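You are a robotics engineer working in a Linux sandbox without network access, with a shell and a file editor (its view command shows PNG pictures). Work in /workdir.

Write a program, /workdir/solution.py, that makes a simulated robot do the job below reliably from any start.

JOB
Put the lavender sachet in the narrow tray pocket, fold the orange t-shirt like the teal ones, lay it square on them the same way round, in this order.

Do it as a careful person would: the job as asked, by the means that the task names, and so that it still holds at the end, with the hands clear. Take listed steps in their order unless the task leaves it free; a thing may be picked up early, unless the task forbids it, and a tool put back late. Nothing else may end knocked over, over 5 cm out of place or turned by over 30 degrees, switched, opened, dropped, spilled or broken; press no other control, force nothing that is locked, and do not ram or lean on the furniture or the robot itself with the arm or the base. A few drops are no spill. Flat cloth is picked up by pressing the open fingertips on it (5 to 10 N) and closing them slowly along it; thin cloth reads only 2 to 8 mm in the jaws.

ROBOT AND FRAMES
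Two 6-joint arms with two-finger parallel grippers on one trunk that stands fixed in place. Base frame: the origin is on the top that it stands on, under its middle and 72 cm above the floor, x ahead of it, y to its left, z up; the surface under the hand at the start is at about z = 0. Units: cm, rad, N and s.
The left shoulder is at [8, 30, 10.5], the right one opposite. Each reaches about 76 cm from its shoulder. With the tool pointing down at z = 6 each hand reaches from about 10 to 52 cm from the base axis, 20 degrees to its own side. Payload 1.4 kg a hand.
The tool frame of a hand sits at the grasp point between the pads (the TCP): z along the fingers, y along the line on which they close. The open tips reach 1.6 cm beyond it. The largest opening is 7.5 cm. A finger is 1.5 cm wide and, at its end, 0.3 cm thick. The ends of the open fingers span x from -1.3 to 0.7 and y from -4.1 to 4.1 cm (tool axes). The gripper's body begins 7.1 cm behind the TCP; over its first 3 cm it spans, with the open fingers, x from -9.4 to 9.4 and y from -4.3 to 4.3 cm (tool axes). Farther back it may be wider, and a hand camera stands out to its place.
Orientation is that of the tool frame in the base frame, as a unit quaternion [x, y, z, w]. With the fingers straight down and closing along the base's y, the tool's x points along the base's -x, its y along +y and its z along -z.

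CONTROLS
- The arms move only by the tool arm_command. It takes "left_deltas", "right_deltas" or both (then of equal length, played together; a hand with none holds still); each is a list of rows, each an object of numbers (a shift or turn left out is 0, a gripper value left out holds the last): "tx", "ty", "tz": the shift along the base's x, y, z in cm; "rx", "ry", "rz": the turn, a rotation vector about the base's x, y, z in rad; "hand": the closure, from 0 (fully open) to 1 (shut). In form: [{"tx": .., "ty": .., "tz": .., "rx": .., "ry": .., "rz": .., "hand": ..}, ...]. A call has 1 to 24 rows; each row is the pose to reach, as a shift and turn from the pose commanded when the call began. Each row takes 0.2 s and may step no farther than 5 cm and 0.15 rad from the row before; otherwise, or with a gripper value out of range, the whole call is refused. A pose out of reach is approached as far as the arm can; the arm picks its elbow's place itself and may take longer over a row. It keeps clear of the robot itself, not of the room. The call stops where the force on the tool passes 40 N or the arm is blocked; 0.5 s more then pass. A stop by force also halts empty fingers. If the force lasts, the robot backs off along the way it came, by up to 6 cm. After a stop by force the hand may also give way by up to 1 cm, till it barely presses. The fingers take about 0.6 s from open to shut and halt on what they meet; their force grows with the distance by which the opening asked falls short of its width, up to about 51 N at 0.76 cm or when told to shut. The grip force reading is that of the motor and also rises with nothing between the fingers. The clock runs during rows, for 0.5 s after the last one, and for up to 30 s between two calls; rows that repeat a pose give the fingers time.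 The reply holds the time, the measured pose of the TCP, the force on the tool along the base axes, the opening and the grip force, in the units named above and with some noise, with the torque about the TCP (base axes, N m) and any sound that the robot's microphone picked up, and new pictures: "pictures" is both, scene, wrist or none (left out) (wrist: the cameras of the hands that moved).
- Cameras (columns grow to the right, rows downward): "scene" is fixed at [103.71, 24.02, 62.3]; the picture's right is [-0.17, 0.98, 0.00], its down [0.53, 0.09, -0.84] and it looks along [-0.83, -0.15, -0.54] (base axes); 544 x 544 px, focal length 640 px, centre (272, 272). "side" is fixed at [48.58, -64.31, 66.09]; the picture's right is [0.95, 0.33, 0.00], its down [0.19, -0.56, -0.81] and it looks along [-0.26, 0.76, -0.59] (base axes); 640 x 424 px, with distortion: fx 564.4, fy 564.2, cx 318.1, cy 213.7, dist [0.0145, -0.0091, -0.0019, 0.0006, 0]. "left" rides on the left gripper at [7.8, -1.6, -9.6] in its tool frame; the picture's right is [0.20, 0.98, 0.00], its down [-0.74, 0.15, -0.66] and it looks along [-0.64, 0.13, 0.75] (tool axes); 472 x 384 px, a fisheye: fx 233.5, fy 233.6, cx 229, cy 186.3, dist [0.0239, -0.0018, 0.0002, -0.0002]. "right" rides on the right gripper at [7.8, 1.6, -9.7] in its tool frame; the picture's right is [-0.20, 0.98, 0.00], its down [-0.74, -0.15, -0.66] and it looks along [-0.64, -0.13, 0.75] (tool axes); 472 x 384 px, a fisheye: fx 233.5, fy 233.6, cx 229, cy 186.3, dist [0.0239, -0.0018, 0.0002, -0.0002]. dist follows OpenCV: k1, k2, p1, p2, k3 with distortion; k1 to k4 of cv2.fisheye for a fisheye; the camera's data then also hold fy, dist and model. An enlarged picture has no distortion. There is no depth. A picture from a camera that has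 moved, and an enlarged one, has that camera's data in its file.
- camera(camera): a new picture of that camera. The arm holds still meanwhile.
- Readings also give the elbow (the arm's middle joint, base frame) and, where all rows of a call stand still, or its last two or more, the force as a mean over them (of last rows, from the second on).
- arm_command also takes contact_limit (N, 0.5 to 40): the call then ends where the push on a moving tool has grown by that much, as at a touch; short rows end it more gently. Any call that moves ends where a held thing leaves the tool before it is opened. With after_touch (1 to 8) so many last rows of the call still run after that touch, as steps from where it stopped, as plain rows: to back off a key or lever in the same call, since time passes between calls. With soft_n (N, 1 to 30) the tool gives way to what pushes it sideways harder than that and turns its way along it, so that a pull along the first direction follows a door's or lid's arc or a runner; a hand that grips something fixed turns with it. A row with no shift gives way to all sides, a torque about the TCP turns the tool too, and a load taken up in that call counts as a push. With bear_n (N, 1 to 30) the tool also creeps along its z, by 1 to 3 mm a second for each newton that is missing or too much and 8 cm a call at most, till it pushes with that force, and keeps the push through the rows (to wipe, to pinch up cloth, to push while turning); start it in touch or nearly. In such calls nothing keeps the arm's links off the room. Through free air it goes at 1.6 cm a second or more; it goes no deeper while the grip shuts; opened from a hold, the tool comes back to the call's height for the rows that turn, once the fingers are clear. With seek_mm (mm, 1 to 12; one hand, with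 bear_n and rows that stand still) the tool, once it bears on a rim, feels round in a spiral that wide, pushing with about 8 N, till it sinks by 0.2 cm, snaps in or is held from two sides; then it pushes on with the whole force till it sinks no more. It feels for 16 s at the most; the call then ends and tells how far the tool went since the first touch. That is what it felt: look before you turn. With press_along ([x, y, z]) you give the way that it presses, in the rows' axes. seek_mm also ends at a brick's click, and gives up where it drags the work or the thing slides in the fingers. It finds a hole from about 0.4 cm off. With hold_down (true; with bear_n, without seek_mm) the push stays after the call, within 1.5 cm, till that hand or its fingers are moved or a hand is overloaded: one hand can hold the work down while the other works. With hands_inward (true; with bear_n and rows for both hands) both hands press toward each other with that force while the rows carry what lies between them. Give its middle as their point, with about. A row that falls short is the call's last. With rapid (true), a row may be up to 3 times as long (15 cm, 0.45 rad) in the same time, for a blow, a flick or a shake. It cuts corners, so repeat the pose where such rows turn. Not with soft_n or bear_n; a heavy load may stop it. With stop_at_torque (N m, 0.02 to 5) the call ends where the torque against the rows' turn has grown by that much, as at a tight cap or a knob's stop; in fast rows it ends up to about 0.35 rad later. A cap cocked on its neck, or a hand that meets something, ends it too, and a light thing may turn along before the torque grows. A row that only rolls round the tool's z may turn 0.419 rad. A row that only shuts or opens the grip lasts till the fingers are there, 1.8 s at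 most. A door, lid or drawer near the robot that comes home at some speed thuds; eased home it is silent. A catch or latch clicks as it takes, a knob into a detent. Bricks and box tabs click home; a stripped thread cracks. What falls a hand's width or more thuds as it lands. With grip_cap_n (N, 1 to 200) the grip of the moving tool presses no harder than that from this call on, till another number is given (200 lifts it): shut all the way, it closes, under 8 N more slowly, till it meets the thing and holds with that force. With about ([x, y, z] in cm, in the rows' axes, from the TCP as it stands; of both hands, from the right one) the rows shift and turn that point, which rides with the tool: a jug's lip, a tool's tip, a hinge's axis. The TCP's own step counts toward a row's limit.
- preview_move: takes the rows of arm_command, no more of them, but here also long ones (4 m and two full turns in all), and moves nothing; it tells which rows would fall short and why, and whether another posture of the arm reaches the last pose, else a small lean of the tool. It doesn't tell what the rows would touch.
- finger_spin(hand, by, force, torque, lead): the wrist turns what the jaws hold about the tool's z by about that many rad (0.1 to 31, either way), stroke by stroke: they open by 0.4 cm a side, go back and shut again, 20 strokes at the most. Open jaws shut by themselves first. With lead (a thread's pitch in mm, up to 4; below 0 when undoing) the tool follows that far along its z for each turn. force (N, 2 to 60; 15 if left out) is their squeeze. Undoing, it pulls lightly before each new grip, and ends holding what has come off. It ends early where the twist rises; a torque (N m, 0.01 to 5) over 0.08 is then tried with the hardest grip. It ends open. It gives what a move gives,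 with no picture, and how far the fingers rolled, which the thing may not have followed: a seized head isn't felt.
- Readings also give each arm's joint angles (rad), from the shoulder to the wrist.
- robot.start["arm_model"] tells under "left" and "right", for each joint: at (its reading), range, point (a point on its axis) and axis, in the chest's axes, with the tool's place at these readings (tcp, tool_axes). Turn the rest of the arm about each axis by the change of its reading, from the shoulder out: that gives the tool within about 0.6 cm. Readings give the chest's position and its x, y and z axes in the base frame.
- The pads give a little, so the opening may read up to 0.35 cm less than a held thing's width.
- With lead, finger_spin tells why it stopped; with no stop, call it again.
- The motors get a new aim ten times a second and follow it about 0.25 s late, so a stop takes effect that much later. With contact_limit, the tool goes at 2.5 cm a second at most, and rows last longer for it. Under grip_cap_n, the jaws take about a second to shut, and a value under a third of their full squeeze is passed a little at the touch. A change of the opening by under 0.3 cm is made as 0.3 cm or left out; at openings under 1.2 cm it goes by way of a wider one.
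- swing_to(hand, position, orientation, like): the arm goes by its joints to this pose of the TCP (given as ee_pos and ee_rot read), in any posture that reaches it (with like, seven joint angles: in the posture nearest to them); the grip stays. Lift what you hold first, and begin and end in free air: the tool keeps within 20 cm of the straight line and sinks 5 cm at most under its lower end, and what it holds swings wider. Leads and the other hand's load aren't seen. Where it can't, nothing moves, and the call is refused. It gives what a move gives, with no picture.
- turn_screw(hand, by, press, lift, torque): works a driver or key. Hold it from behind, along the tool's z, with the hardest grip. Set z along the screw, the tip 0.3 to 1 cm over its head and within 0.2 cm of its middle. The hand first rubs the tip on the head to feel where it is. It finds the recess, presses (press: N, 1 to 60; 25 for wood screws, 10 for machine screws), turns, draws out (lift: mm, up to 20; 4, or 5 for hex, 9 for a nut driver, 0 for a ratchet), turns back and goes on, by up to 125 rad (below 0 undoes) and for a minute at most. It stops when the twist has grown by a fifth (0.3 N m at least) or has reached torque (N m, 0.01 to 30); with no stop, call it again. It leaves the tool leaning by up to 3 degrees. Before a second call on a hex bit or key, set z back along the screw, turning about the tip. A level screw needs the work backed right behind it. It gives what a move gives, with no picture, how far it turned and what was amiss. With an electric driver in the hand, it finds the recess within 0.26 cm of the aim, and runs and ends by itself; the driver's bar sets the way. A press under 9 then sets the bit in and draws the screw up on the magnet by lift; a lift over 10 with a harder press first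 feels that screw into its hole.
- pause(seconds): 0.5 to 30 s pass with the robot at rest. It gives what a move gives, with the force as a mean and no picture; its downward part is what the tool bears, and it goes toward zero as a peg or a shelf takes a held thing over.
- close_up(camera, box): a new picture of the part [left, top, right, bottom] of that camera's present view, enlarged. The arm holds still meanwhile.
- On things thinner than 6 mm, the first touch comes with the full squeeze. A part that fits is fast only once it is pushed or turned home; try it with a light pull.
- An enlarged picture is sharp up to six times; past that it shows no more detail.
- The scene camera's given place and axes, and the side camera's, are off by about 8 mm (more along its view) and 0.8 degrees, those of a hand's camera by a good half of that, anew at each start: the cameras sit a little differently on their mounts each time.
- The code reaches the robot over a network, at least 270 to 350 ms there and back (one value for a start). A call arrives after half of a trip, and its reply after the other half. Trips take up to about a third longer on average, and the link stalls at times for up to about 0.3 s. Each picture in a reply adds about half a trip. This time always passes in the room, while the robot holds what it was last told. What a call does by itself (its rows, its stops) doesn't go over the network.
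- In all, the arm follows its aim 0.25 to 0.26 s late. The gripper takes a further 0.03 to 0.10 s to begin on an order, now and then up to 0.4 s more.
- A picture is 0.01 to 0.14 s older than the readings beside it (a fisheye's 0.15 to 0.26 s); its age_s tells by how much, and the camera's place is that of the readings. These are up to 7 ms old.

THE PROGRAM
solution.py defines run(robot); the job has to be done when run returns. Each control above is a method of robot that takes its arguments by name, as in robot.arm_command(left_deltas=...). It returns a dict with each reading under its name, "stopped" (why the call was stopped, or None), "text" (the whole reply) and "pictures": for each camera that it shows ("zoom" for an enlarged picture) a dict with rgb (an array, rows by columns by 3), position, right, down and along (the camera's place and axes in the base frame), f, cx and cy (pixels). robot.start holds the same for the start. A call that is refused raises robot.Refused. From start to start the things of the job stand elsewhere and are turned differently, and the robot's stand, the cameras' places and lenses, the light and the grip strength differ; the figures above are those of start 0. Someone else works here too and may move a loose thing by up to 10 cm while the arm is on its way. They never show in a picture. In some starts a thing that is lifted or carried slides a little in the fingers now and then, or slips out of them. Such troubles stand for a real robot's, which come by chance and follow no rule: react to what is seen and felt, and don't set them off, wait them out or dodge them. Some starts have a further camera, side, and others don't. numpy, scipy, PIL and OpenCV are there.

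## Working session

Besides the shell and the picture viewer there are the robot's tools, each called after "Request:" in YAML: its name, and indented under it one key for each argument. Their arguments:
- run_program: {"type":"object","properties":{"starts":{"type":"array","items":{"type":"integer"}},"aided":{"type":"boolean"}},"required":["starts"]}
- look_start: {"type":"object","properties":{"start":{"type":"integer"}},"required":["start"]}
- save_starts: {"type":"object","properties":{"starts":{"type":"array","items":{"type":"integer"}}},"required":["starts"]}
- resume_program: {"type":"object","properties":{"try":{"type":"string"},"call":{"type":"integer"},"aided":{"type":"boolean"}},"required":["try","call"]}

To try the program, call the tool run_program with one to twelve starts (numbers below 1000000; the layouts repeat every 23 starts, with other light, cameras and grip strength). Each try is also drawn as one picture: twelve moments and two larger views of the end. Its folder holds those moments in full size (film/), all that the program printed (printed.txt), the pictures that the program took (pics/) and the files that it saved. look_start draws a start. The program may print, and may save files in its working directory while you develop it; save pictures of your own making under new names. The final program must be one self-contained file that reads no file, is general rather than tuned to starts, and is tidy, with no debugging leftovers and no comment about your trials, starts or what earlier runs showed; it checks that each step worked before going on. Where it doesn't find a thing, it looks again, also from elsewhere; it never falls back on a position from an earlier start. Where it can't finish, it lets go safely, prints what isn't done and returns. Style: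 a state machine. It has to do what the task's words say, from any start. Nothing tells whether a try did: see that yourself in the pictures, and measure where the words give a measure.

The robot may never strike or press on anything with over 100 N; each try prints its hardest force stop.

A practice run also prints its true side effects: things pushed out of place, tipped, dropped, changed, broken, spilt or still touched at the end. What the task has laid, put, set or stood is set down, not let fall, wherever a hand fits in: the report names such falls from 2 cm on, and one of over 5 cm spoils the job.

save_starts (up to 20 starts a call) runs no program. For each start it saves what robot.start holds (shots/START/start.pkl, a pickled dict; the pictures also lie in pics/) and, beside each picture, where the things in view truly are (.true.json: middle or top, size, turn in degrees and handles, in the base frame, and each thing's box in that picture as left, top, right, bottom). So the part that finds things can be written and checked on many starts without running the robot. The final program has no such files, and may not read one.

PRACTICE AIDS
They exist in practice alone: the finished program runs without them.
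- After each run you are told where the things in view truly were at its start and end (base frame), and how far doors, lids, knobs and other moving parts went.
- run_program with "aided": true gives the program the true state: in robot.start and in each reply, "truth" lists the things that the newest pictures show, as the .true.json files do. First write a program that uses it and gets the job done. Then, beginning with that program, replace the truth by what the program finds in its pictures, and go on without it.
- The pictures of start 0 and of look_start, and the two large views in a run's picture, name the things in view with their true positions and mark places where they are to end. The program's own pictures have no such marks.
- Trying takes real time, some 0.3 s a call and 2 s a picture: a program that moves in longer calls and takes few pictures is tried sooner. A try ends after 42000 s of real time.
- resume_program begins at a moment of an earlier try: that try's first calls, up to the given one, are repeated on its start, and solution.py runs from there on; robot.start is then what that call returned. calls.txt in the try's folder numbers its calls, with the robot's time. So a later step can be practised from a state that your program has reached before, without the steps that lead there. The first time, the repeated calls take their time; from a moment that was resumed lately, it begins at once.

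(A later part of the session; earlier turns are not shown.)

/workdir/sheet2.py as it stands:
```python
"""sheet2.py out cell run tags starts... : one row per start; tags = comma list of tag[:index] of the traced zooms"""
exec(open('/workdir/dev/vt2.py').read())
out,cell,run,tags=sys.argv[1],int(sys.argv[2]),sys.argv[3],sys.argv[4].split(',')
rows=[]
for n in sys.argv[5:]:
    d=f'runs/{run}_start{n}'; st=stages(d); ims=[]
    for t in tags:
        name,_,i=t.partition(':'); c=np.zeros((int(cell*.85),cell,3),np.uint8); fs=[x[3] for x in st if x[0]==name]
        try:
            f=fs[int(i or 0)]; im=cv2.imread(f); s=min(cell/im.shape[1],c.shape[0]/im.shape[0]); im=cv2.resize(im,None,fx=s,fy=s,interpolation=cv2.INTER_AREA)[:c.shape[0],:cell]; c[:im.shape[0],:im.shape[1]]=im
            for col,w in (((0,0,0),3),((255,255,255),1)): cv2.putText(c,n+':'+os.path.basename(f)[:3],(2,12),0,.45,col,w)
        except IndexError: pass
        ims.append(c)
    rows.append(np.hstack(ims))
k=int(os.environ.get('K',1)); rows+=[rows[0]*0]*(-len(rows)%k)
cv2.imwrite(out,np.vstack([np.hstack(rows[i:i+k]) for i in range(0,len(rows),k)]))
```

Request:
run_program:
  starts: [7,2,147,21,114,9,15,19,111,127,3,18]
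  aided: true

```text
start 7: the program ran to its end; ended at 279 s after 102 calls; force stops 0; side effects: none; picture: runs/024_start7/film.png
truly, at the start (base frame, cm): lavender sachet middle [48.4, 1.8, 1.1], turned 126.0 degrees; narrow tray pocket top [47.5, 20.7, 0.6], turned 89.0 degrees; orange t-shirt middle [31.1, -24.9, 3.2], its own corners (two of the hem, then the upper outer ends) [[38.8, -22.9, 0.1], [31.8, -25.1, 0.1], [24.3, -16.2, 0.1], [38.0, -31.3, 0.1]], the middle of its top edge [22.4, -24.3, 0.5], 20% lying open; folded teal t-shirt middle [31.2, 20.8, 3.7], turned 89.0 degrees; laundry tray middle [34.3, 20.9, 1.2], turned 89.0 degrees; folded teal t-shirt middle [30.9, 21.3, 1.6], turned 88.0 degrees
truly, at the end (base frame, cm): lavender sachet middle [47.1, 19.3, 1.7], turned 88.0 degrees; narrow tray pocket top [47.5, 20.7, 0.6], turned 89.0 degrees; orange t-shirt middle [32.3, 18.2, 6.0], its own corners (two of the hem, then the upper outer ends) [[25.9, 14.8, 5.8], [26.4, 20.0, 6.3], [35.4, 22.5, 6.4], [35.2, 13.0, 5.9]], the middle of its top edge [20.1, 13.3, 4.1], 29% lying open; folded teal t-shirt middle [31.1, 20.8, 3.7], turned 89.0 degrees; folded teal t-shirt middle [30.9, 21.3, 1.6], turned 88.0 degrees; laundry tray middle [34.3, 20.9, 1.2], turned 89.0 degrees
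Done.

start 2: the simulator could not run this start; take another

start 147: the program ran to its end; ended at 263 s after 101 calls; force stops 0; side effects: none; picture: runs/024_start147/film.png
truly, at the start (base frame, cm): lavender sachet middle [50.7, 0.3, 1.1], turned 107.0 degrees; narrow tray pocket top [47.2, 19.0, 0.6], turned 90.0 degrees; orange t-shirt middle [28.9, -26.2, 3.2], its own corners (two of the hem, then the upper outer ends) [[36.6, -27.9, 0.1], [29.4, -26.7, 0.1], [26.8, -15.4, 0.1], [32.1, -35.1, 0.1]], the middle of its top edge [21.4, -21.8, 0.5], 21% lying open; folded teal t-shirt middle [30.9, 18.8, 3.7], turned 90.0 degrees; laundry tray middle [34.0, 19.0, 1.2], turned 90.0 degrees; folded teal t-shirt middle [30.6, 19.2, 1.6], turned 89.0 degrees
truly, at the end (base frame, cm): lavender sachet middle [47.0, 18.5, 1.7], turned 85.0 degrees; narrow tray pocket top [47.2, 19.0, 0.6], turned 90.0 degrees; orange t-shirt middle [31.3, 19.5, 6.3], its own corners (two of the hem, then the upper outer ends) [[22.1, 16.3, 5.8], [24.2, 20.2, 5.8], [32.4, 22.3, 5.3], [34.9, 15.1, 6.7]], the middle of its top edge [19.9, 20.9, 4.9], 27% lying open; folded teal t-shirt middle [30.9, 18.8, 3.7], turned 90.0 degrees; folded teal t-shirt middle [30.6, 19.2, 1.6], turned 89.0 degrees; laundry tray middle [34.0, 19.0, 1.2], turned 90.0 degrees
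Not done: lay it on the pile

start 21: the program ran to its end; ended at 299 s after 118 calls; force stops 0; side effects: none; picture: runs/024_start21/film.png
truly, at the start (base frame, cm): lavender sachet middle [48.2, -0.9, 1.1], turned 100.0 degrees; narrow tray pocket top [47.3, 19.0, 0.6], turned 90.0 degrees; orange t-shirt middle [29.0, -26.8, 3.2], its own corners (two of the hem, then the upper outer ends) [[36.7, -25.0, 0.1], [29.7, -27.0, 0.1], [22.4, -17.9, 0.1], [35.7, -33.4, 0.1]], the middle of its top edge [20.3, -25.9, 0.5], 21% lying open; folded teal t-shirt middle [30.9, 18.8, 3.7], turned 90.0 degrees; laundry tray middle [34.0, 19.0, 1.2], turned 90.0 degrees; folded teal t-shirt middle [30.6, 19.2, 1.6], turned 89.0 degrees
truly, at the end (base frame, cm): lavender sachet middle [46.6, 17.6, 1.7], turned 95.0 degrees; narrow tray pocket top [47.0, 18.9, 0.6], turned 90.0 degrees; orange t-shirt middle [31.1, 21.7, 6.1], its own corners (two of the hem, then the upper outer ends) [[24.8, 18.4, 6.2], [27.3, 23.8, 6.4], [28.8, 28.6, 4.1], [28.0, 16.6, 5.7]], the middle of its top edge [27.0, 22.8, 5.3], 25% lying open; folded teal t-shirt middle [30.6, 18.8, 3.7], turned 90.0 degrees; folded teal t-shirt middle [30.4, 19.2, 1.6], turned 89.0 degrees; laundry tray middle [33.8, 19.0, 1.2], turned 90.0 degrees
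fold_in_half: the fingers close on nothing
fold_in_half: the fingers close on nothing
Done.

start 114: the program ran to its end; ended at 284 s after 117 calls; force stops 0; side effects: none; picture: runs/024_start114/film.png
truly, at the start (base frame, cm): lavender sachet middle [50.1, 0.7, 1.1], turned 96.0 degrees; narrow tray pocket top [45.2, 21.8, 0.6], turned 95.0 degrees; orange t-shirt middle [37.5, -30.7, 3.2], its own corners (two of the hem, then the upper outer ends) [[45.4, -30.0, 0.1], [38.2, -31.1, 0.1], [32.2, -21.1, 0.1], [43.3, -38.2, 0.1]], the middle of its top edge [29.1, -28.8, 0.5], 21% lying open; laundry tray middle [32.0, 20.7, 1.2], turned 95.0 degrees; folded teal t-shirt middle [28.9, 20.2, 3.7], turned 95.0 degrees; folded teal t-shirt middle [28.4, 20.2, 1.6], turned 94.0 degrees
truly, at the end (base frame, cm): lavender sachet middle [44.8, 21.9, 1.7], turned 95.0 degrees; narrow tray pocket top [45.3, 21.9, 0.6], turned 95.0 degrees; orange t-shirt middle [29.9, 20.4, 6.1], its own corners (two of the hem, then the upper outer ends) [[21.2, 16.9, 5.3], [23.1, 20.7, 6.0], [30.4, 20.7, 5.7], [32.6, 18.3, 5.6]], the middle of its top edge [18.0, 19.3, 4.9], 29% lying open; folded teal t-shirt middle [28.9, 20.3, 3.7], turned 95.0 degrees; folded teal t-shirt middle [28.5, 20.3, 1.6], turned 94.0 degrees; laundry tray middle [32.1, 20.8, 1.2], turned 95.0 degrees
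Done.

start 9: the program ran to its end; ended at 271 s after 109 calls; force stops 0; side effects: none; picture: runs/024_start9/film.png
truly, at the start (base frame, cm): lavender sachet middle [50.7, 0.3, 1.1], turned 107.0 degrees; narrow tray pocket top [47.2, 19.0, 0.6], turned 90.0 degrees; orange t-shirt middle [28.9, -26.2, 3.2], its own corners (two of the hem, then the upper outer ends) [[36.6, -27.9, 0.1], [29.4, -26.7, 0.1], [26.8, -15.4, 0.1], [32.1, -35.1, 0.1]], the middle of its top edge [21.4, -21.8, 0.5], 21% lying open; folded teal t-shirt middle [30.9, 18.8, 3.7], turned 90.0 degrees; laundry tray middle [34.0, 19.0, 1.2], turned 90.0 degrees; folded teal t-shirt middle [30.6, 19.2, 1.6], turned 89.0 degrees
truly, at the end (base frame, cm): lavender sachet middle [47.1, 18.1, 1.7], turned 88.0 degrees; narrow tray pocket top [47.2, 19.0, 0.6], turned 90.0 degrees; orange t-shirt middle [31.3, 20.2, 6.4], its own corners (two of the hem, then the upper outer ends) [[21.5, 16.3, 5.0], [23.5, 22.5, 5.7], [35.2, 25.6, 6.3], [37.1, 17.1, 5.4]], the middle of its top edge [19.5, 23.1, 4.8], 27% lying open; folded teal t-shirt middle [30.9, 18.8, 3.7], turned 90.0 degrees; folded teal t-shirt middle [30.6, 19.2, 1.6], turned 89.0 degrees; laundry tray middle [34.0, 19.0, 1.2], turned 90.0 degrees
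stow_sachet: the sachet is no longer where it was seen
Not done: lay it on the pile

start 15: the program ran to its end; ended at 286 s after 112 calls; force stops 0; side effects: none; picture: runs/024_start15/film.png
truly, at the start (base frame, cm): lavender sachet middle [45.1, 24.4, 1.1], turned 85.0 degrees; narrow tray pocket top [42.0, 44.9, 0.6], turned 89.0 degrees; orange t-shirt middle [35.1, -3.1, 3.2], its own corners (two of the hem, then the upper outer ends) [[42.8, -1.0, 0.1], [35.8, -3.3, 0.1], [28.3, 5.6, 0.1], [42.0, -9.5, 0.1]], the middle of its top edge [26.4, -2.5, 0.5], 21% lying open; laundry tray middle [28.8, 45.1, 1.2], turned 89.0 degrees; folded teal t-shirt middle [25.6, 44.9, 3.7], turned 90.0 degrees; folded teal t-shirt middle [25.4, 45.4, 1.6], turned 89.0 degrees
truly, at the end (base frame, cm): lavender sachet middle [41.9, 44.1, 1.7], turned -88.0 degrees; narrow tray pocket top [42.2, 45.0, 0.6], turned 89.0 degrees; orange t-shirt middle [26.2, 45.8, 6.3], its own corners (two of the hem, then the upper outer ends) [[18.3, 41.8, 6.3], [20.1, 48.0, 5.7], [26.4, 50.6, 6.6], [29.4, 38.8, 6.7]], the middle of its top edge [14.2, 45.0, 4.8], 29% lying open; folded teal t-shirt middle [25.7, 45.0, 3.7], turned 90.0 degrees; folded teal t-shirt middle [25.5, 45.4, 1.6], turned 89.0 degrees; laundry tray middle [28.9, 45.1, 1.2], turned 89.0 degrees
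Done.

start 19: the program ran to its end; ended at 323 s after 120 calls; force stops 0; side effects: none; picture: runs/024_start19/film.png
truly, at the start (base frame, cm): lavender sachet middle [52.1, 20.6, 1.1], turned 96.0 degrees; narrow tray pocket top [47.1, 41.6, 0.6], turned 92.0 degrees; orange t-shirt middle [38.6, -5.7, 3.2], its own corners (two of the hem, then the upper outer ends) [[46.0, -2.8, 0.1], [39.4, -5.8, 0.1], [30.8, 2.1, 0.1], [46.2, -11.3, 0.1]], the middle of its top edge [29.9, -6.2, 0.5], 20% lying open; folded teal t-shirt middle [30.7, 40.7, 3.7], turned 93.0 degrees; laundry tray middle [33.8, 41.1, 1.2], turned 92.0 degrees; folded teal t-shirt middle [30.2, 40.9, 1.6], turned 92.0 degrees
truly, at the end (base frame, cm): lavender sachet middle [46.8, 41.3, 1.7], turned 93.0 degrees; narrow tray pocket top [47.1, 41.6, 0.6], turned 92.0 degrees; orange t-shirt middle [31.3, 40.2, 6.3], its own corners (two of the hem, then the upper outer ends) [[24.8, 38.0, 5.4], [25.5, 40.7, 5.4], [35.2, 43.7, 6.6], [31.7, 37.5, 5.9]], the middle of its top edge [19.9, 38.0, 4.9], 27% lying open; folded teal t-shirt middle [30.6, 40.5, 3.7], turned 93.0 degrees; folded teal t-shirt middle [30.2, 40.9, 1.6], turned 92.0 degrees; laundry tray middle [33.8, 41.1, 1.2], turned 92.0 degrees
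Done.

start 111: the program ran to its end; ended at 279 s after 115 calls; force stops 0; side effects: none; picture: runs/024_start111/film.png
truly, at the start (base frame, cm): lavender sachet middle [52.1, 20.6, 1.1], turned 96.0 degrees; narrow tray pocket top [47.1, 41.6, 0.6], turned 92.0 degrees; orange t-shirt middle [38.6, -5.7, 3.2], its own corners (two of the hem, then the upper outer ends) [[46.0, -2.8, 0.1], [39.4, -5.8, 0.1], [30.8, 2.1, 0.1], [46.2, -11.3, 0.1]], the middle of its top edge [29.9, -6.2, 0.5], 20% lying open; folded teal t-shirt middle [30.7, 40.7, 3.7], turned 93.0 degrees; laundry tray middle [33.8, 41.1, 1.2], turned 92.0 degrees; folded teal t-shirt middle [30.2, 40.9, 1.6], turned 92.0 degrees; tap pin middle [38.7, 15.0, -30.8], turned 90.0 degrees
truly, at the end (base frame, cm): lavender sachet middle [47.0, 40.8, 1.7], turned 95.0 degrees; narrow tray pocket top [47.1, 41.6, 0.6], turned 92.0 degrees; orange t-shirt middle [30.7, 40.0, 6.3], its own corners (two of the hem, then the upper outer ends) [[25.1, 40.3, 5.9], [24.2, 41.7, 6.3], [31.4, 45.6, 5.8], [32.5, 36.7, 5.8]], the middle of its top edge [19.9, 39.4, 5.0], 27% lying open; folded teal t-shirt middle [30.6, 40.7, 3.7], turned 93.0 degrees; folded teal t-shirt middle [30.2, 40.9, 1.6], turned 92.0 degrees; laundry tray middle [33.8, 41.1, 1.2], turned 92.0 degrees
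fold_in_half: the fingers close on nothing
Done.

start 127: the program ran to its end; ended at 342 s after 127 calls; force stops 0; side effects: none; picture: runs/024_start127/film.png
truly, at the start (base frame, cm): lavender sachet middle [52.0, 20.3, 1.1], turned 111.0 degrees; narrow tray pocket top [45.1, 40.8, 0.6], turned 90.0 degrees; orange t-shirt middle [38.5, -10.6, 3.2], its own corners (two of the hem, then the upper outer ends) [[46.1, -12.9, 0.1], [39.0, -11.1, 0.1], [37.3, 0.4, 0.1], [40.9, -19.7, 0.1]], the middle of its top edge [31.4, -5.5, 0.5], 20% lying open; laundry tray middle [31.9, 40.8, 1.2], turned 90.0 degrees; folded teal t-shirt middle [28.7, 40.6, 3.7], turned 90.0 degrees; folded teal t-shirt middle [28.5, 41.0, 1.6], turned 89.0 degrees
truly, at the end (base frame, cm): lavender sachet middle [45.6, 42.1, 1.7], turned -95.0 degrees; narrow tray pocket top [45.3, 40.7, 0.6], turned 90.0 degrees; orange t-shirt middle [29.7, 40.1, 6.3], its own corners (two of the hem, then the upper outer ends) [[23.4, 38.1, 6.1], [27.8, 46.2, 6.3], [29.1, 40.3, 7.1], [31.0, 39.0, 5.7]], the middle of its top edge [25.1, 41.0, 4.9], 26% lying open; folded teal t-shirt middle [28.9, 40.6, 3.7], turned 90.0 degrees; folded teal t-shirt middle [28.6, 41.0, 1.6], turned 89.0 degrees; laundry tray middle [32.0, 40.8, 1.2], turned 90.0 degrees
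fold_in_half: the fingers close on nothing
time limit

start 3: the program ran to its end; ended at 304 s after 118 calls; force stops 0; side effects: none; picture: runs/024_start3/film.png
truly, at the start (base frame, cm): lavender sachet middle [48.7, 11.8, 1.1], turned 84.0 degrees; narrow tray pocket top [46.7, 31.2, 0.6], turned 94.0 degrees; orange t-shirt middle [37.5, -20.8, 3.2], its own corners (two of the hem, then the upper outer ends) [[45.4, -20.7, 0.1], [38.1, -21.2, 0.1], [33.0, -10.7, 0.1], [42.6, -28.8, 0.1]], the middle of its top edge [29.2, -18.2, 0.5], 20% lying open; folded teal t-shirt middle [30.4, 29.9, 3.7], turned 94.0 degrees; laundry tray middle [33.5, 30.3, 1.2], turned 94.0 degrees; folded teal t-shirt middle [29.9, 30.0, 1.6], turned 93.0 degrees
truly, at the end (base frame, cm): lavender sachet middle [46.5, 31.7, 1.7], turned 95.0 degrees; narrow tray pocket top [46.6, 31.7, 0.6], turned 95.0 degrees; orange t-shirt middle [31.6, 29.5, 6.2], its own corners (two of the hem, then the upper outer ends) [[23.8, 24.3, 6.3], [24.4, 33.4, 5.3], [34.7, 31.6, 6.5], [30.2, 24.9, 5.7]], the middle of its top edge [20.3, 27.8, 4.9], 28% lying open; folded teal t-shirt middle [30.3, 30.2, 3.7], turned 95.0 degrees; folded teal t-shirt middle [29.8, 30.2, 1.6], turned 94.0 degrees; laundry tray middle [33.4, 30.6, 1.2], turned 95.0 degrees
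Done.

start 18: the program ran to its end; ended at 267 s after 103 calls; force stops 0; side effects: none; picture: runs/024_start18/film.png
truly, at the start (base frame, cm): lavender sachet middle [45.3, 6.3, 1.1], turned 111.0 degrees; narrow tray pocket top [42.7, 26.2, 0.6], turned 94.0 degrees; orange t-shirt middle [27.0, -21.6, 3.2], its own corners (two of the hem, then the upper outer ends) [[34.8, -20.1, 0.1], [27.7, -21.8, 0.1], [20.9, -12.4, 0.1], [33.4, -28.5, 0.1]], the middle of its top edge [18.4, -20.3, 0.5], 21% lying open; laundry tray middle [29.5, 25.4, 1.2], turned 94.0 degrees; folded teal t-shirt middle [26.4, 25.0, 3.7], turned 94.0 degrees; folded teal t-shirt middle [25.9, 25.1, 1.6], turned 93.0 degrees
truly, at the end (base frame, cm): lavender sachet middle [42.5, 26.1, 1.7], turned 92.0 degrees; narrow tray pocket top [42.7, 26.2, 0.6], turned 94.0 degrees; orange t-shirt middle [27.4, 24.9, 6.1], its own corners (two of the hem, then the upper outer ends) [[19.8, 22.6, 5.7], [21.7, 25.3, 5.5], [28.7, 26.0, 6.6], [30.8, 17.8, 6.4]], the middle of its top edge [15.2, 22.9, 4.9], 30% lying open; folded teal t-shirt middle [26.3, 25.0, 3.7], turned 94.0 degrees; folded teal t-shirt middle [25.9, 25.1, 1.6], turned 93.0 degrees; laundry tray middle [29.5, 25.4, 1.2], turned 94.0 degrees
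Done.
```

```bash
cd /workdir && S="7 147 21 114 9 15 19 111 127 3 18"; K=2 python sheet2.py /tmp/a.png 190 024 fold_sides:-1,swing:-1,check_fold:-1,end,smooth:-1 $S; for n in $S; do echo "== $n $(grep -h VARIANT runs/024_start$n/log.txt)"; grep -h -E "RESULT|SMOOTH" runs/024_start$n/log.txt; done
```

```text
== 7 VARIANT mode 0 pitch 0.0 free False
RESULT end s [-10.7, -9.3, 11.4, 8.8, -10.9] t [6.1, -10.9, -9.1, 10.7, -2.7] top 9.4 teal [0.0, 0.0] 0
RESULT smooth s [-11.3, -9.5, 11.8, 8.2, -11.1] t [3.8, -12.4, -9.3, 9.6, -5.1] top 9.9 teal [0.0, 0.0] 0
RESULT smooth s [-10.6, -10.9, 12.2, 6.8, -10.9] t [1.9, -13.0, -9.6, 7.9, -7.7] top 11.7 teal [-0.1, 0.0] 0
== 147 VARIANT mode 0 pitch 0.35 free False
RESULT end s [-8.5, 8.6, 8.2, -9.8, -10.9] t [-8.7, -9.9, 10.5, 9.0, 1.3] top 9.6 teal [0.0, 0.0] 0
RESULT smooth s [-8.6, 8.6, 8.3, -10.3, -11.0] t [-8.7, -9.8, 10.5, 8.9, 1.3] top 9.4 teal [0.0, 0.0] 0
RESULT smooth s [-8.7, 8.4, 8.4, -10.2, -11.0] t [-8.6, -9.8, 10.6, 9.8, 2.1] top 9.2 teal [0.0, 0.0] 0
== 21 VARIANT mode 2 pitch 0.35 free False
RESULT end s [-6.7, 9.1, 10.7, -5.9, -3.5] t [-6.9, -9.6, 8.5, 10.2, 1.2] top 10.7 teal [-0.3, 0.0] 0
RESULT smooth s [-8.1, 8.1, 11.0, -4.6, -3.5] t [-5.1, -10.1, 8.6, 12.2, 2.0] top 9.5 teal [-0.3, 0.0] 0
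RESULT smooth s [-9.4, 5.9, 11.5, -4.2, -3.6] t [-2.5, -9.6, 8.8, 13.1, 4.0] top 9.4 teal [-0.3, 0.0] 0
== 114 VARIANT mode 0 pitch 0.0 free True
RESULT end s [-9.5, -10.3, 9.3, 9.5, -10.7] t [9.2, -7.4, -10.3, 10.2, 0.5] top 9.3 teal [0.0, 0.1] 0
RESULT smooth s [-10.0, -10.6, 9.6, 9.7, -10.9] t [9.1, -7.9, -10.3, 10.2, 0.1] top 8.4 teal [0.0, 0.1] 0
RESULT smooth s [-10.2, -10.7, 9.6, 9.7, -10.9] t [9.2, -8.0, -10.3, 10.1, -0.0] top 8.2 teal [0.0, 0.1] 0
== 9 VARIANT mode 2 pitch 0.0 free False
RESULT end s [-12.7, 7.0, 9.7, -8.6, -11.0] t [-3.9, -10.4, 7.9, 9.5, 0.3] top 10.2 teal [0.0, 0.0] 0
RESULT smooth s [-12.7, 6.9, 9.8, -8.6, -11.1] t [-3.8, -10.3, 7.9, 10.0, 0.7] top 9.7 teal [0.0, 0.0] 0
RESULT smooth s [-9.9, 5.3, 10.1, -7.9, -11.4] t [-5.8, -10.0, 8.0, 12.1, 4.3] top 9.8 teal [0.0, 0.0] 0
== 15 VARIANT mode 0 pitch 0.35 free False
RESULT end s [-10.9, -9.9, 8.8, 8.8, -11.5] t [8.6, -7.0, -8.9, 10.4, 0.0] top 9.8 teal [0.1, 0.1] 0
RESULT smooth s [-11.4, -10.0, 8.9, 9.0, -11.5] t [8.2, -7.4, -8.9, 10.5, -0.3] top 9.4 teal [0.1, 0.1] 0
RESULT smooth s [-11.3, -10.1, 9.1, 9.2, -11.5] t [8.5, -7.2, -8.7, 10.5, 0.0] top 9.1 teal [0.1, 0.1] 0
== 19 VARIANT mode 2 pitch 0.35 free True
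RESULT end s [-12.0, -8.6, 8.9, 8.2, -10.2] t [5.1, -9.1, -9.5, 10.9, 0.0] top 10.6 teal [-0.1, -0.2] 0
RESULT smooth s [-12.7, -8.9, 9.1, 7.5, -10.6] t [3.1, -10.7, -9.6, 10.5, -1.7] top 11.0 teal [-0.1, -0.2] 0
RESULT smooth s [-12.9, -8.5, 9.1, 7.4, -10.8] t [2.9, -11.2, -9.7, 10.5, -1.9] top 10.7 teal [-0.1, -0.2] 0
== 111 VARIANT mode 0 pitch 0.0 free False
RESULT end s [-11.9, -11.1, 8.6, 9.8, -9.0] t [7.1, -7.9, -10.3, 8.4, 0.2] top 9.7 teal [-0.1, 0.0] 0
RESULT smooth s [-11.3, -11.5, 8.4, 9.9, -10.2] t [7.5, -8.2, -10.5, 8.0, -0.3] top 9.5 teal [-0.1, 0.0] 1
RESULT smooth s [-12.5, -11.4, 8.6, 9.7, -10.8] t [6.3, -8.6, -10.4, 8.1, -0.7] top 9.3 teal [-0.1, 0.0] 0
== 127 VARIANT mode 2 pitch 0.0 free True
RESULT end s [-8.8, 8.5, 10.7, -7.3, -3.4] t [-7.5, -10.1, 9.5, 9.4, 1.0] top 9.5 teal [0.2, 0.0] 0
RESULT smooth s [-9.0, 8.8, 10.6, -7.8, -3.6] t [-8.0, -10.3, 9.3, 9.0, 0.8] top 8.9 teal [0.2, 0.0] 0
== 3 VARIANT mode 0 pitch 0.35 free True
RESULT end s [-10.6, -9.2, 10.1, 9.5, -9.9] t [5.1, -9.2, -10.0, 10.3, -0.1] top 9.9 teal [-0.1, 0.3] 1
RESULT smooth s [-10.9, -9.1, 10.1, 9.3, -10.0] t [4.3, -10.1, -10.0, 10.0, -1.0] top 10.0 teal [-0.1, 0.3] 1
RESULT smooth s [-11.1, -9.2, 10.2, 9.1, -10.2] t [3.8, -10.6, -10.0, 9.8, -1.5] top 10.2 teal [-0.1, 0.3] 1
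== 18 VARIANT mode 2 pitch 0.35 free False
RESULT end s [-10.2, -9.6, 10.1, 10.4, -10.7] t [8.5, -8.8, -8.8, 9.6, -0.2] top 8.7 teal [-0.1, 0.0] 0
RESULT smooth s [-11.0, -10.0, 10.3, 10.4, -11.1] t [7.7, -9.7, -8.9, 9.5, -1.0] top 8.6 teal [-0.1, 0.0] 0
RESULT smooth s [-11.3, -10.0, 10.3, 10.4, -11.2] t [7.3, -10.1, -8.9, 9.5, -1.3] top 8.6 teal [-0.1, 0.0] 0
```

View /tmp/a.png

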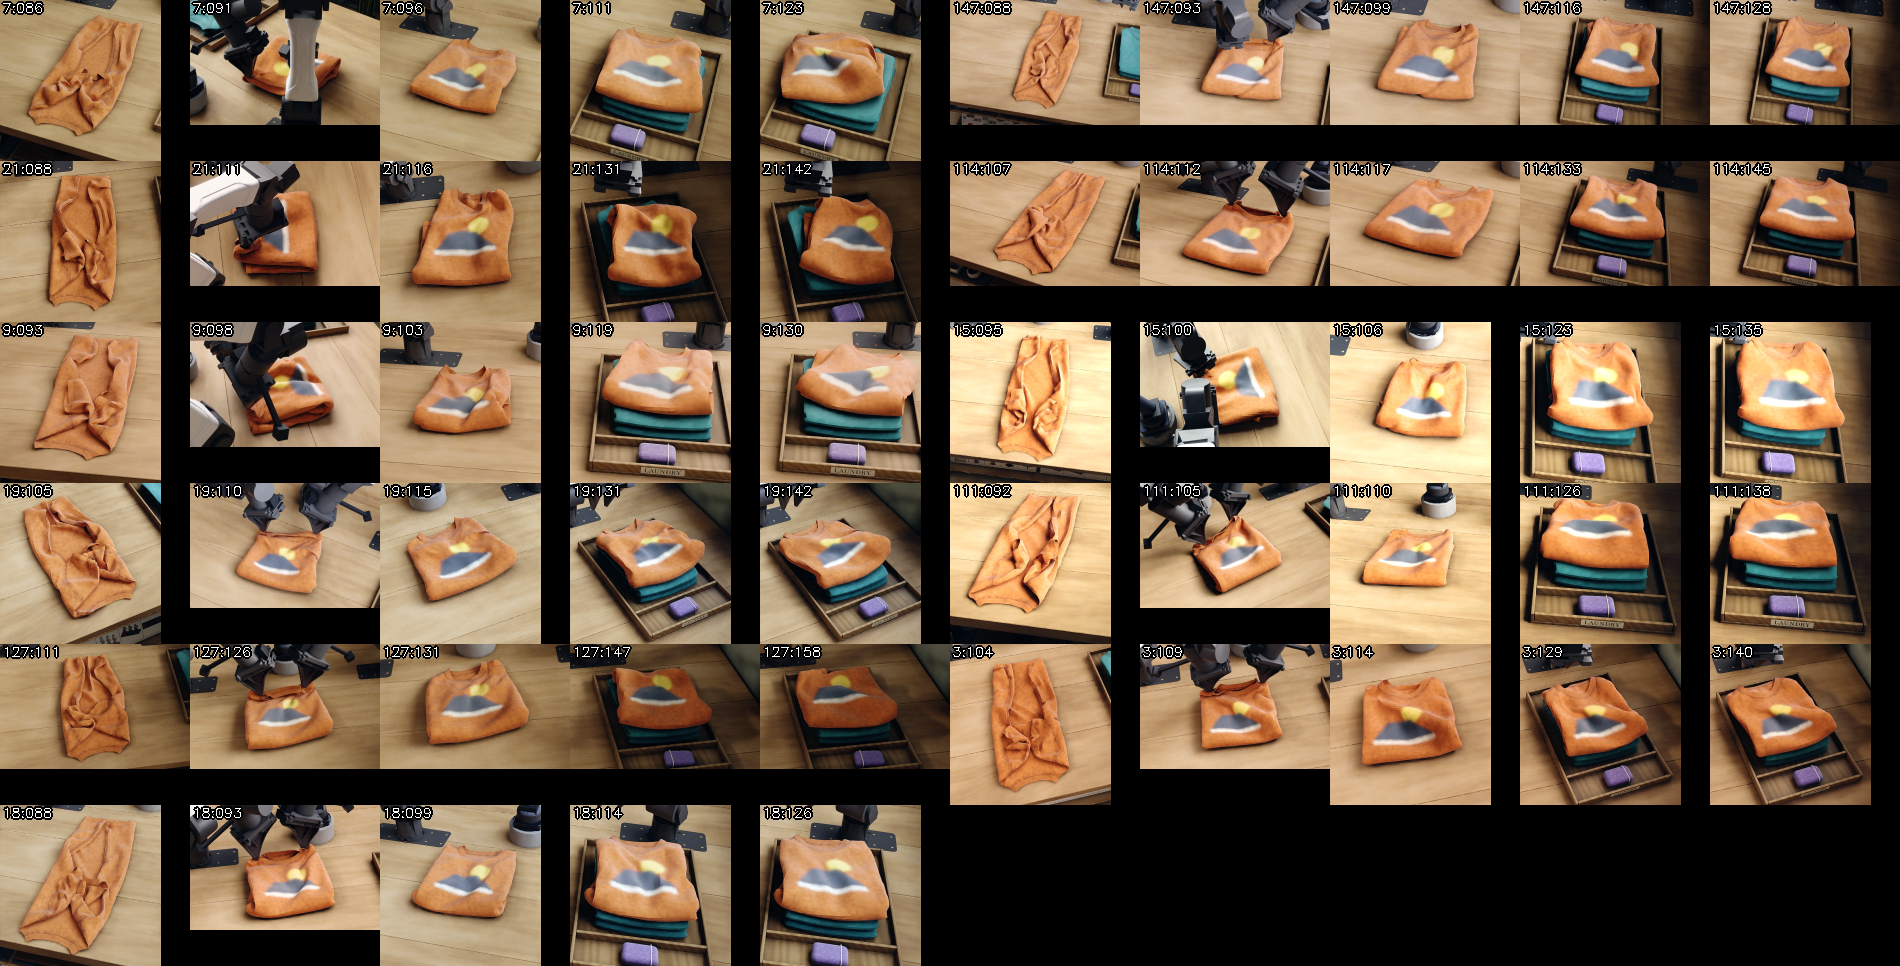

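```bash
cd /workdir && S="7 147 21 114 9 15 19 111 127 3 18"; for n in $S; do echo "== $n"; sed -n '/STATE fold_in_half/,/STATE stack/p' runs/024_start$n/log.txt | grep -E "SHOULD|BLIND|collar|-0.9\]| 3.0\] at.*r cmd" | sed 's/^\[[^]]*\]//; s/gap[0-9.]* //' | cut -c1-170; done; python pk.py 024 $S | grep -E "table|end |==" | cut -c1-200
```

```text
== 7
  collar [[44.0, 5.5], [43.8, -4.8]]
  SHOULDERS [6.3, 6.7]
 n13 l cmd[56.4, -5.9, -0.9] at[56.9, -6.5, 0.4] Fz1.0 w0.22 r cmd[56.4, -18.2, -0.9] at[56.3, -18.0, 1.3] Fz5.5 w0.29 
  BLIND l st[42.8, 5.8] yaw-66 z[0.24, -0.67, -0.71] r st[42.1, -6.9] yaw82 z[0.07, 0.56, -0.83]
 n20 l cmd[13.4, -8.7, 3.0] at[13.6, -9.0, 3.7] Fz0.7 w0.22 r cmd[15.1, -20.9, 3.0] at[15.3, -20.5, 3.2] Fz1.6 w0.2 
== 147
  collar [[42.5, 4.7], [42.0, -5.6]]
  SHOULDERS [5.6, 5.5]
 n13 l cmd[57.0, -10.9, -0.9] at[57.5, -11.9, 0.8] Fz3.7 w0.2 r cmd[56.2, -21.0, -0.9] at[56.5, -20.8, 0.5] Fz3.2 w0.2 
  BLIND l st[41.2, 5.1] yaw-53 z[0.39, -0.58, -0.71] r st[40.9, -5.7] yaw77 z[0.11, 0.47, -0.88]
 n20 l cmd[14.5, -9.9, 3.0] at[14.9, -10.3, 3.9] Fz2.4 w0.2 r cmd[15.2, -20.0, 3.0] at[15.5, -19.7, 3.3] Fz2.5 w0.13 
== 21
  collar [[42.5, 3.3], [40.6, -6.9]]
  SHOULDERS [7.2, 4.8]
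 n13 l cmd[53.9, -14.4, -0.9] at[54.7, -15.5, 1.7] Fz5.5 w0.2 r cmd[52.4, -25.3, -0.9] at[52.8, -25.2, 0.4] Fz3.0 w0.0 
  BLIND l st[41.2, 6.7] yaw-57 z[0.35, -0.61, -0.71] r st[40.9, -4.9] yaw73 z[0.14, 0.46, -0.88]
  collar [[44.3, 5.6], [44.3, -4.5]]
  SHOULDERS [7.1, 4.9]
 n13 l cmd[54.3, -14.9, -0.9] at[55.1, -16.1, 1.7] Fz3.8 w0.27 r cmd[53.8, -24.7, -0.9] at[54.3, -24.6, 0.4] Fz5.0 w0.0 
  BLIND l st[41.3, 5.9] yaw-43 z[0.49, -0.5, -0.71] r st[42.1, -4.8] yaw73 z[0.17, 0.54, -0.83]
  collar [[42.2, 5.8], [43.0, -2.3]]
  SHOULDERS [6.4, 4.8]
 n13 l cmd[54.0, -15.5, -0.9] at[54.8, -16.7, 1.8] Fz4.3 w0.38 r cmd[53.8, -22.1, -0.9] at[54.3, -21.7, 0.5] Fz4.4 w0.23 
  BLIND l st[40.1, 3.7] yaw-41 z[0.51, -0.48, -0.71] r st[40.6, -3.9] yaw76 z[0.18, 0.67, -0.72]
 n18 l cmd[16.4, -13.1, 3.0] at[16.8, -13.4, 4.1] Fz4.9 w0.38 r cmd[16.5, -19.8, 3.0] at[16.7, -19.6, 3.3] Fz2.6 w0.23 
== 114
  collar [[43.3, 4.9], [42.4, -5.3]]
  SHOULDERS [7.1, 6.7]
 n13 l cmd[57.3, -5.8, -0.9] at[58.1, -6.8, 1.3] Fz4.1 w0.2 r cmd[56.7, -18.8, -0.9] at[57.0, -18.6, 0.6] Fz1.4 w0.2 
  BLIND l st[41.8, 6.7] yaw-63 z[0.28, -0.65, -0.71] r st[41.3, -6.8] yaw79 z[0.1, 0.47, -0.88]
 n20 l cmd[15.5, -5.7, 3.0] at[15.8, -6.2, 3.9] Fz2.0 w0.2 r cmd[16.2, -18.7, 3.0] at[16.5, -18.3, 3.3] Fz2.1 w0.2 
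== 9
  collar [[43.2, 3.7], [41.4, -4.5]]
  SHOULDERS [6.5, 4.8]
 n13 l cmd[56.5, -8.9, -0.9] at[57.0, -9.9, 0.7] Fz3.3 w0.22 r cmd[55.7, -17.3, -0.9] at[56.0, -17.1, 0.4] Fz0.1 w0.22 
  BLIND l st[41.5, 5.0] yaw-61 z[0.31, -0.64, -0.71] r st[40.5, -3.9] yaw81 z[0.09, 0.56, -0.83]
 n20 l cmd[14.1, -10.2, 3.0] at[14.4, -10.6, 3.8] Fz2.2 w0.22 r cmd[15.6, -18.6, 3.0] at[15.6, -18.3, 3.3] Fz1.4 w0.22 
== 15
  collar [[42.0, 4.4], [41.0, -5.4]]
  SHOULDERS [6.4, 5.3]
 n13 l cmd[52.7, 8.3, -0.9] at[53.0, 8.0, 0.9] Fz4.2 w0.18 r cmd[52.2, -2.3, -0.9] at[52.8, -1.7, 0.7] Fz3.6 w0.21 
  BLIND l st[40.7, 5.7] yaw-80 z[0.09, -0.47, -0.88] r st[40.4, -5.2] yaw78 z[0.14, 0.63, -0.76]
 n19 l cmd[11.7, 9.1, 3.0] at[11.6, 8.7, 3.6] Fz2.5 w0.18 r cmd[11.8, -1.5, 3.0] at[12.0, -1.0, 3.7] Fz2.9 w0.21 
== 19
  collar [[41.6, 5.8], [41.0, -4.8]]
  SHOULDERS [7.0, 7.2]
 n13 l cmd[54.6, 12.7, -0.9] at[55.1, 12.4, 0.3] Fz1.1 w0.23 r cmd[55.2, -1.1, -0.9] at[55.8, -0.3, 1.9] Fz4.5 w0.28 
  BLIND l st[40.5, 6.6] yaw-71 z[0.16, -0.45, -0.88] r st[39.1, -7.4] yaw87 z[0.04, 0.69, -0.72]
 n19 l cmd[14.4, 7.0, 3.0] at[14.6, 6.6, 3.6] Fz3.7 w0.23 r cmd[17.7, -6.3, 3.0] at[17.7, -5.8, 3.7] Fz1.6 w0.25 
== 111
  collar [[42.8, 5.4], [42.6, -4.7]]
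  SHOULDERS [4.9, 6.5]
 n13 l cmd[56.8, 7.9, -0.9] at[57.5, 7.6, 0.4] Fz1.4 w0.0 r cmd[56.1, -2.7, -0.9] at[56.6, -1.9, 1.8] Fz1.8 w0.0 
  BLIND l st[41.6, 4.3] yaw-76 z[0.14, -0.55, -0.83] r st[40.3, -6.6] yaw82 z[0.09, 0.64, -0.76]
  collar [[44.2, 5.4], [43.6, -4.5]]
  SHOULDERS [4.8, 6.3]
 n13 l cmd[58.4, 8.3, -0.9] at[59.0, 8.0, 0.4] Fz3.0 w0.16 r cmd[58.0, -1.2, -0.9] at[58.8, -0.3, 2.0] Fz6.1 w0.32 
  BLIND l st[42.1, 4.2] yaw-75 z[0.17, -0.62, -0.76] r st[41.2, -5.7] yaw76 z[0.18, 0.67, -0.72]
 n20 l cmd[16.5, 5.6, 3.0] at[16.8, 5.4, 3.4] Fz2.0 w0.16 r cmd[18.0, -3.7, 3.0] at[18.3, -3.3, 3.9] Fz3.7 w0.28 
== 127
  collar [[41.5, 5.3], [41.4, -5.0]]
  SHOULDERS [6.6, 6.6]
 n13 l cmd[54.2, 8.4, -0.9] at[54.9, 7.8, 0.5] Fz2.4 w0.2 r cmd[55.1, -4.1, -0.9] at[55.8, -3.3, 1.0] Fz2.2 w0.0 
  BLIND l st[40.7, 6.1] yaw-73 z[0.14, -0.46, -0.88] r st[40.5, -6.8] yaw84 z[0.07, 0.64, -0.76]
  collar [[42.6, 5.0], [42.3, -5.2]]
  SHOULDERS [7.0, 5.7]
 n13 l cmd[54.4, 8.1, -0.9] at[54.7, 7.4, 0.6] Fz2.4 w0.46 r cmd[55.6, -2.5, -0.9] at[56.4, -1.7, 1.0] Fz5.5 w0.21 
  BLIND l st[41.1, 5.8] yaw-73 z[0.14, -0.46, -0.88] r st[41.3, -5.1] yaw84 z[0.07, 0.69, -0.72]
 n19 l cmd[14.5, 4.1, 3.0] at[14.8, 3.6, 3.5] Fz2.8 w0.46 r cmd[15.3, -6.4, 3.0] at[15.6, -5.8, 3.7] Fz3.3 w0.21 
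== 3
  collar [[40.5, 5.5], [40.7, -4.5]]
  SHOULDERS [6.9, 6.7]
 n13 l cmd[54.8, 0.1, -0.9] at[55.4, -0.7, 1.0] Fz3.2 w0.17 r cmd[54.7, -12.6, -0.9] at[54.8, -12.3, 1.2] Fz3.6 w0.31 
  BLIND l st[38.7, 6.3] yaw-80 z[0.11, -0.64, -0.76] r st[38.9, -6.7] yaw77 z[0.11, 0.47, -0.88]
 n18 l cmd[16.6, 1.2, 3.0] at[17.0, 0.7, 3.9] Fz2.0 w0.17 r cmd[16.1, -11.5, 3.0] at[16.6, -10.8, 3.6] Fz2.6 w0.27 
== 18
  collar [[44.6, 5.2], [44.0, -5.2]]
  SHOULDERS [6.2, 5.9]
 n13 l cmd[54.0, -2.6, -0.9] at[54.6, -3.5, 0.7] Fz2.0 w0.21 r cmd[53.8, -14.2, -0.9] at[54.2, -13.9, 0.6] Fz4.3 w0.23 
  BLIND l st[42.9, 5.8] yaw-77 z[0.14, -0.63, -0.76] r st[42.4, -6.1] yaw80 z[0.08, 0.47, -0.88]
 n20 l cmd[10.8, -3.8, 3.0] at[11.0, -4.2, 3.5] Fz3.1 w0.21 r cmd[11.6, -15.3, 3.0] at[11.6, -15.1, 3.3] Fz3.3 w0.21 
== 7 VARIANT mode 0 pitch 0.0 free False ['extents [-4.4, 19.1, -10.0, 10.4]'] PILE err s -0.5 t 0.4 yaw 0.2 pock
  table near [[-3.0, 7.4], [-3.4, -8.8]] far [[18.2, 10.1], [18.1, -9.6]] hem [2.6, 2.6] neck [-3.7, -1.1, 0.2] top 4.2 | n2f 21.9 foldyaw -0 axis 3
  end   near [[-10.6, 1.9], [-10.9, -13.0]] far [[6.8, 7.9], [12.2, -9.6]] hem [-5.1, -4.7] neck [-10.9, -7.7, 4.1] top 11.7 | n2f 20.3 foldyaw 17 axis 19
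== 147 VARIANT mode 0 pitch 0.35 free False ['extents [-3.6, 17.6, -8.7, 10.5]'] PILE err s -0.6 t 0.3 yaw 1.7 pock
  table near [[-3.8, 7.2], [-1.1, -8.9]] far [[15.2, 10.8], [16.8, -9.0]] hem [-0.9, 0.9] neck [-3.8, 0.5, 0.2] top 4.5 | n2f 19.8 foldyaw 5 axis 1
  end   near [[-10.2, 9.8], [-8.7, -8.6]] far [[8.4, 10.6], [8.4, -9.8]] hem [-8.8, -6.7] neck [-11.0, 2.1, 4.9] top 9.2 | n2f 19.4 foldyaw 0 axis -5
== 21 VARIANT mode 2 pitch 0.35 free False ['extents [-7.1, 16.7, -9.3, 10.2]'] PILE err s 0.4 t -0.4 yaw 1.5 pock
  table near [[-5.3, 10.0], [-7.4, -4.3]] far [[15.2, 10.8], [15.6, -8.6]] hem [1.1, 2.0] neck [-6.8, 1.2, 0.2] top 4.1 | n2f 22.2 foldyaw 1 axis -0
  end   near [[-4.2, 13.1], [-9.4, -2.5]] far [[11.5, 8.8], [5.9, -9.6]] hem [-5.8, -3.3] neck [-3.6, 4.0, 5.3] top 9.4 | n2f 12.3 foldyaw -17 axis -20
== 114 VARIANT mode 0 pitch 0.0 free True ['extents [-1.9, 20.8, -9.9, 11.0]'] PILE err s 0.4 t -0.2 yaw 1.5 pock
  table near [[-1.2, 9.7], [-1.4, -6.9]] far [[19.2, 10.7], [19.2, -9.4]] hem [1.5, 2.4] neck [-1.8, 0.9, 0.2] top 3.7 | n2f 21.0 foldyaw 0 axis -0
  end   near [[-10.2, 9.2], [-10.7, -8.0]] far [[9.7, 10.1], [9.6, -10.3]] hem [-8.0, -5.7] neck [-10.9, -0.0, 4.9] top 8.2 | n2f 20.6 foldyaw -0 axis -0
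== 9 VARIANT mode 2 pitch 0.0 free False ['extents [-3.8, 20.0, -10.5, 8.4]'] PILE err s -0.5 t 0.2 yaw 2.1 pock
  table near [[-1.0, 7.4], [-1.7, -8.4]] far [[17.1, 7.9], [17.2, -10.5]] hem [-1.3, 1.5] neck [-2.8, -1.9, 0.6] top 5.7 | n2f 19.9 foldyaw 0 axis 2
  end   near [[-7.9, 12.1], [-9.9, -5.8]] far [[10.1, 8.0], [5.3, -10.0]] hem [-9.4, -7.4] neck [-11.4, 4.3, 4.8] top 9.8 | n2f 19.1 foldyaw -15 axis -16
== 15 VARIANT mode 0 pitch 0.35 free False ['extents [-2.2, 19.0, -9.8, 9.5]'] PILE err s 0.0 t -0.4 yaw 0.2 pock
  table near [[-2.9, 8.1], [-2.4, -6.7]] far [[18.5, 9.6], [17.0, -10.6]] hem [0.9, 2.4] neck [-3.4, 0.1, 0.2] top 4.5 | n2f 21.1 foldyaw -4 axis -2
  end   near [[-11.3, 8.5], [-10.1, -7.2]] far [[9.2, 10.5], [9.1, -8.7]] hem [-7.4, -5.6] neck [-11.5, 0.0, 4.8] top 9.1 | n2f 20.6 foldyaw -0 axis 2
== 19 VARIANT mode 2 pitch 0.35 free True ['extents [-3.9, 18.0, -11.2, 11.8]'] PILE err s -0.8 t -0.4 yaw 0.1 poc
  table near [[-2.1, 7.5], [-0.8, -10.0]] far [[16.4, 10.9], [17.1, -10.6]] hem [2.5, 2.7] neck [-2.8, -0.3, 0.2] top 5.1 | n2f 19.5 foldyaw 2 axis 1
  end   near [[-12.9, 2.9], [-8.5, -11.2]] far [[7.4, 10.5], [9.1, -9.7]] hem [-5.9, -5.1] neck [-10.8, -1.9, 4.9] top 10.7 | n2f 19.0 foldyaw 5 axis 7
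== 111 VARIANT mode 0 pitch 0.0 free False ['extents [-2.8, 19.8, -10.8, 8.0]'] PILE err s -0.3 t -0.5 yaw 0.8 poc
  table near [[-4.2, 5.5], [-3.0, -9.9]] far [[17.4, 7.9], [18.3, -10.8]] hem [2.7, 1.7] neck [-4.1, -1.9, 0.2] top 4.1 | n2f 21.9 foldyaw 3 axis 1
  end   near [[-12.5, 6.3], [-11.4, -8.6]] far [[9.7, 8.1], [8.6, -10.4]] hem [-5.5, -6.3] neck [-10.8, -0.7, 5.0] top 9.3 | n2f 19.9 foldyaw -4 axis -1
== 127 VARIANT mode 2 pitch 0.0 free True ['extents [-4.9, 17.8, -9.7, 10.5]'] PILE err s -0.0 t 0.6 yaw 0.7 pock
  table near [[-5.3, 8.2], [-4.8, -8.4]] far [[16.5, 9.4], [16.7, -10.2]] hem [1.2, 4.8] neck [-5.9, 0.3, 0.2] top 4.3 | n2f 22.5 foldyaw 0 axis -2
  end   near [[-8.0, 8.1], [-8.9, -8.5]] far [[10.1, 8.9], [8.8, -10.6]] hem [-5.5, -1.1] neck [-3.8, 0.4, 4.9] top 9.5 | n2f 13.2 foldyaw -4 axis -5
== 3 VARIANT mode 0 pitch 0.35 free True ['extents [-1.9, 18.4, -8.9, 10.3]'] PILE err s 0.2 t 0.3 yaw 0.3 pocke
  table near [[-0.6, 7.6], [-1.9, -9.5]] far [[17.1, 10.2], [18.4, -9.9]] hem [0.9, 1.8] neck [-2.0, -0.7, 0.6] top 5.4 | n2f 19.8 foldyaw 4 axis 2
  end   near [[-11.1, 3.8], [-9.2, -10.6]] far [[9.1, 9.8], [10.2, -10.0]] hem [-7.0, -5.6] neck [-10.2, -1.5, 4.9] top 10.2 | n2f 19.8 foldyaw 3 axis 4
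== 18 VARIANT mode 2 pitch 0.35 free False ['extents [-3.4, 19.6, -10.1, 9.5]'] PILE err s -0.3 t 0.0 yaw 1.3 pock
  table near [[-3.0, 8.1], [-2.5, -8.3]] far [[18.9, 8.9], [18.4, -9.2]] hem [2.2, 3.5] neck [-3.1, -0.1, 0.2] top 4.3 | n2f 21.8 foldyaw -1 axis -0
  end   near [[-11.3, 7.3], [-10.0, -10.1]] far [[10.4, 9.5], [10.3, -8.9]] hem [-6.7, -4.6] neck [-11.2, -1.3, 4.9] top 8.6 | n2f 21.6 foldyaw -0 axis 4
```

```bash
cd /workdir && K=1 python sheet2.py /tmp/a.png 310 024 hang,check_flat:0,free:0,free:1,check_flat:1,fold_sides:-1 114 19 127 3; grep -h CUFF runs/024_start{114,19,127,3}/log.txt
```

```text
  CUFF left [28.2, 15.2] roll 18.0
  CUFF right [28.4, -18.4] roll 20.0
  CUFF left [31.5, 19.2] roll 18.0
  CUFF right [34.2, -20.0] roll 20.7
  CUFF left [29.8, 16.5] roll 19.5
  CUFF right [27.3, -18.3] roll 20.1
  CUFF left [25.5, 16.1] roll 17.9
  CUFF right [26.3, -18.7] roll 19.8
```

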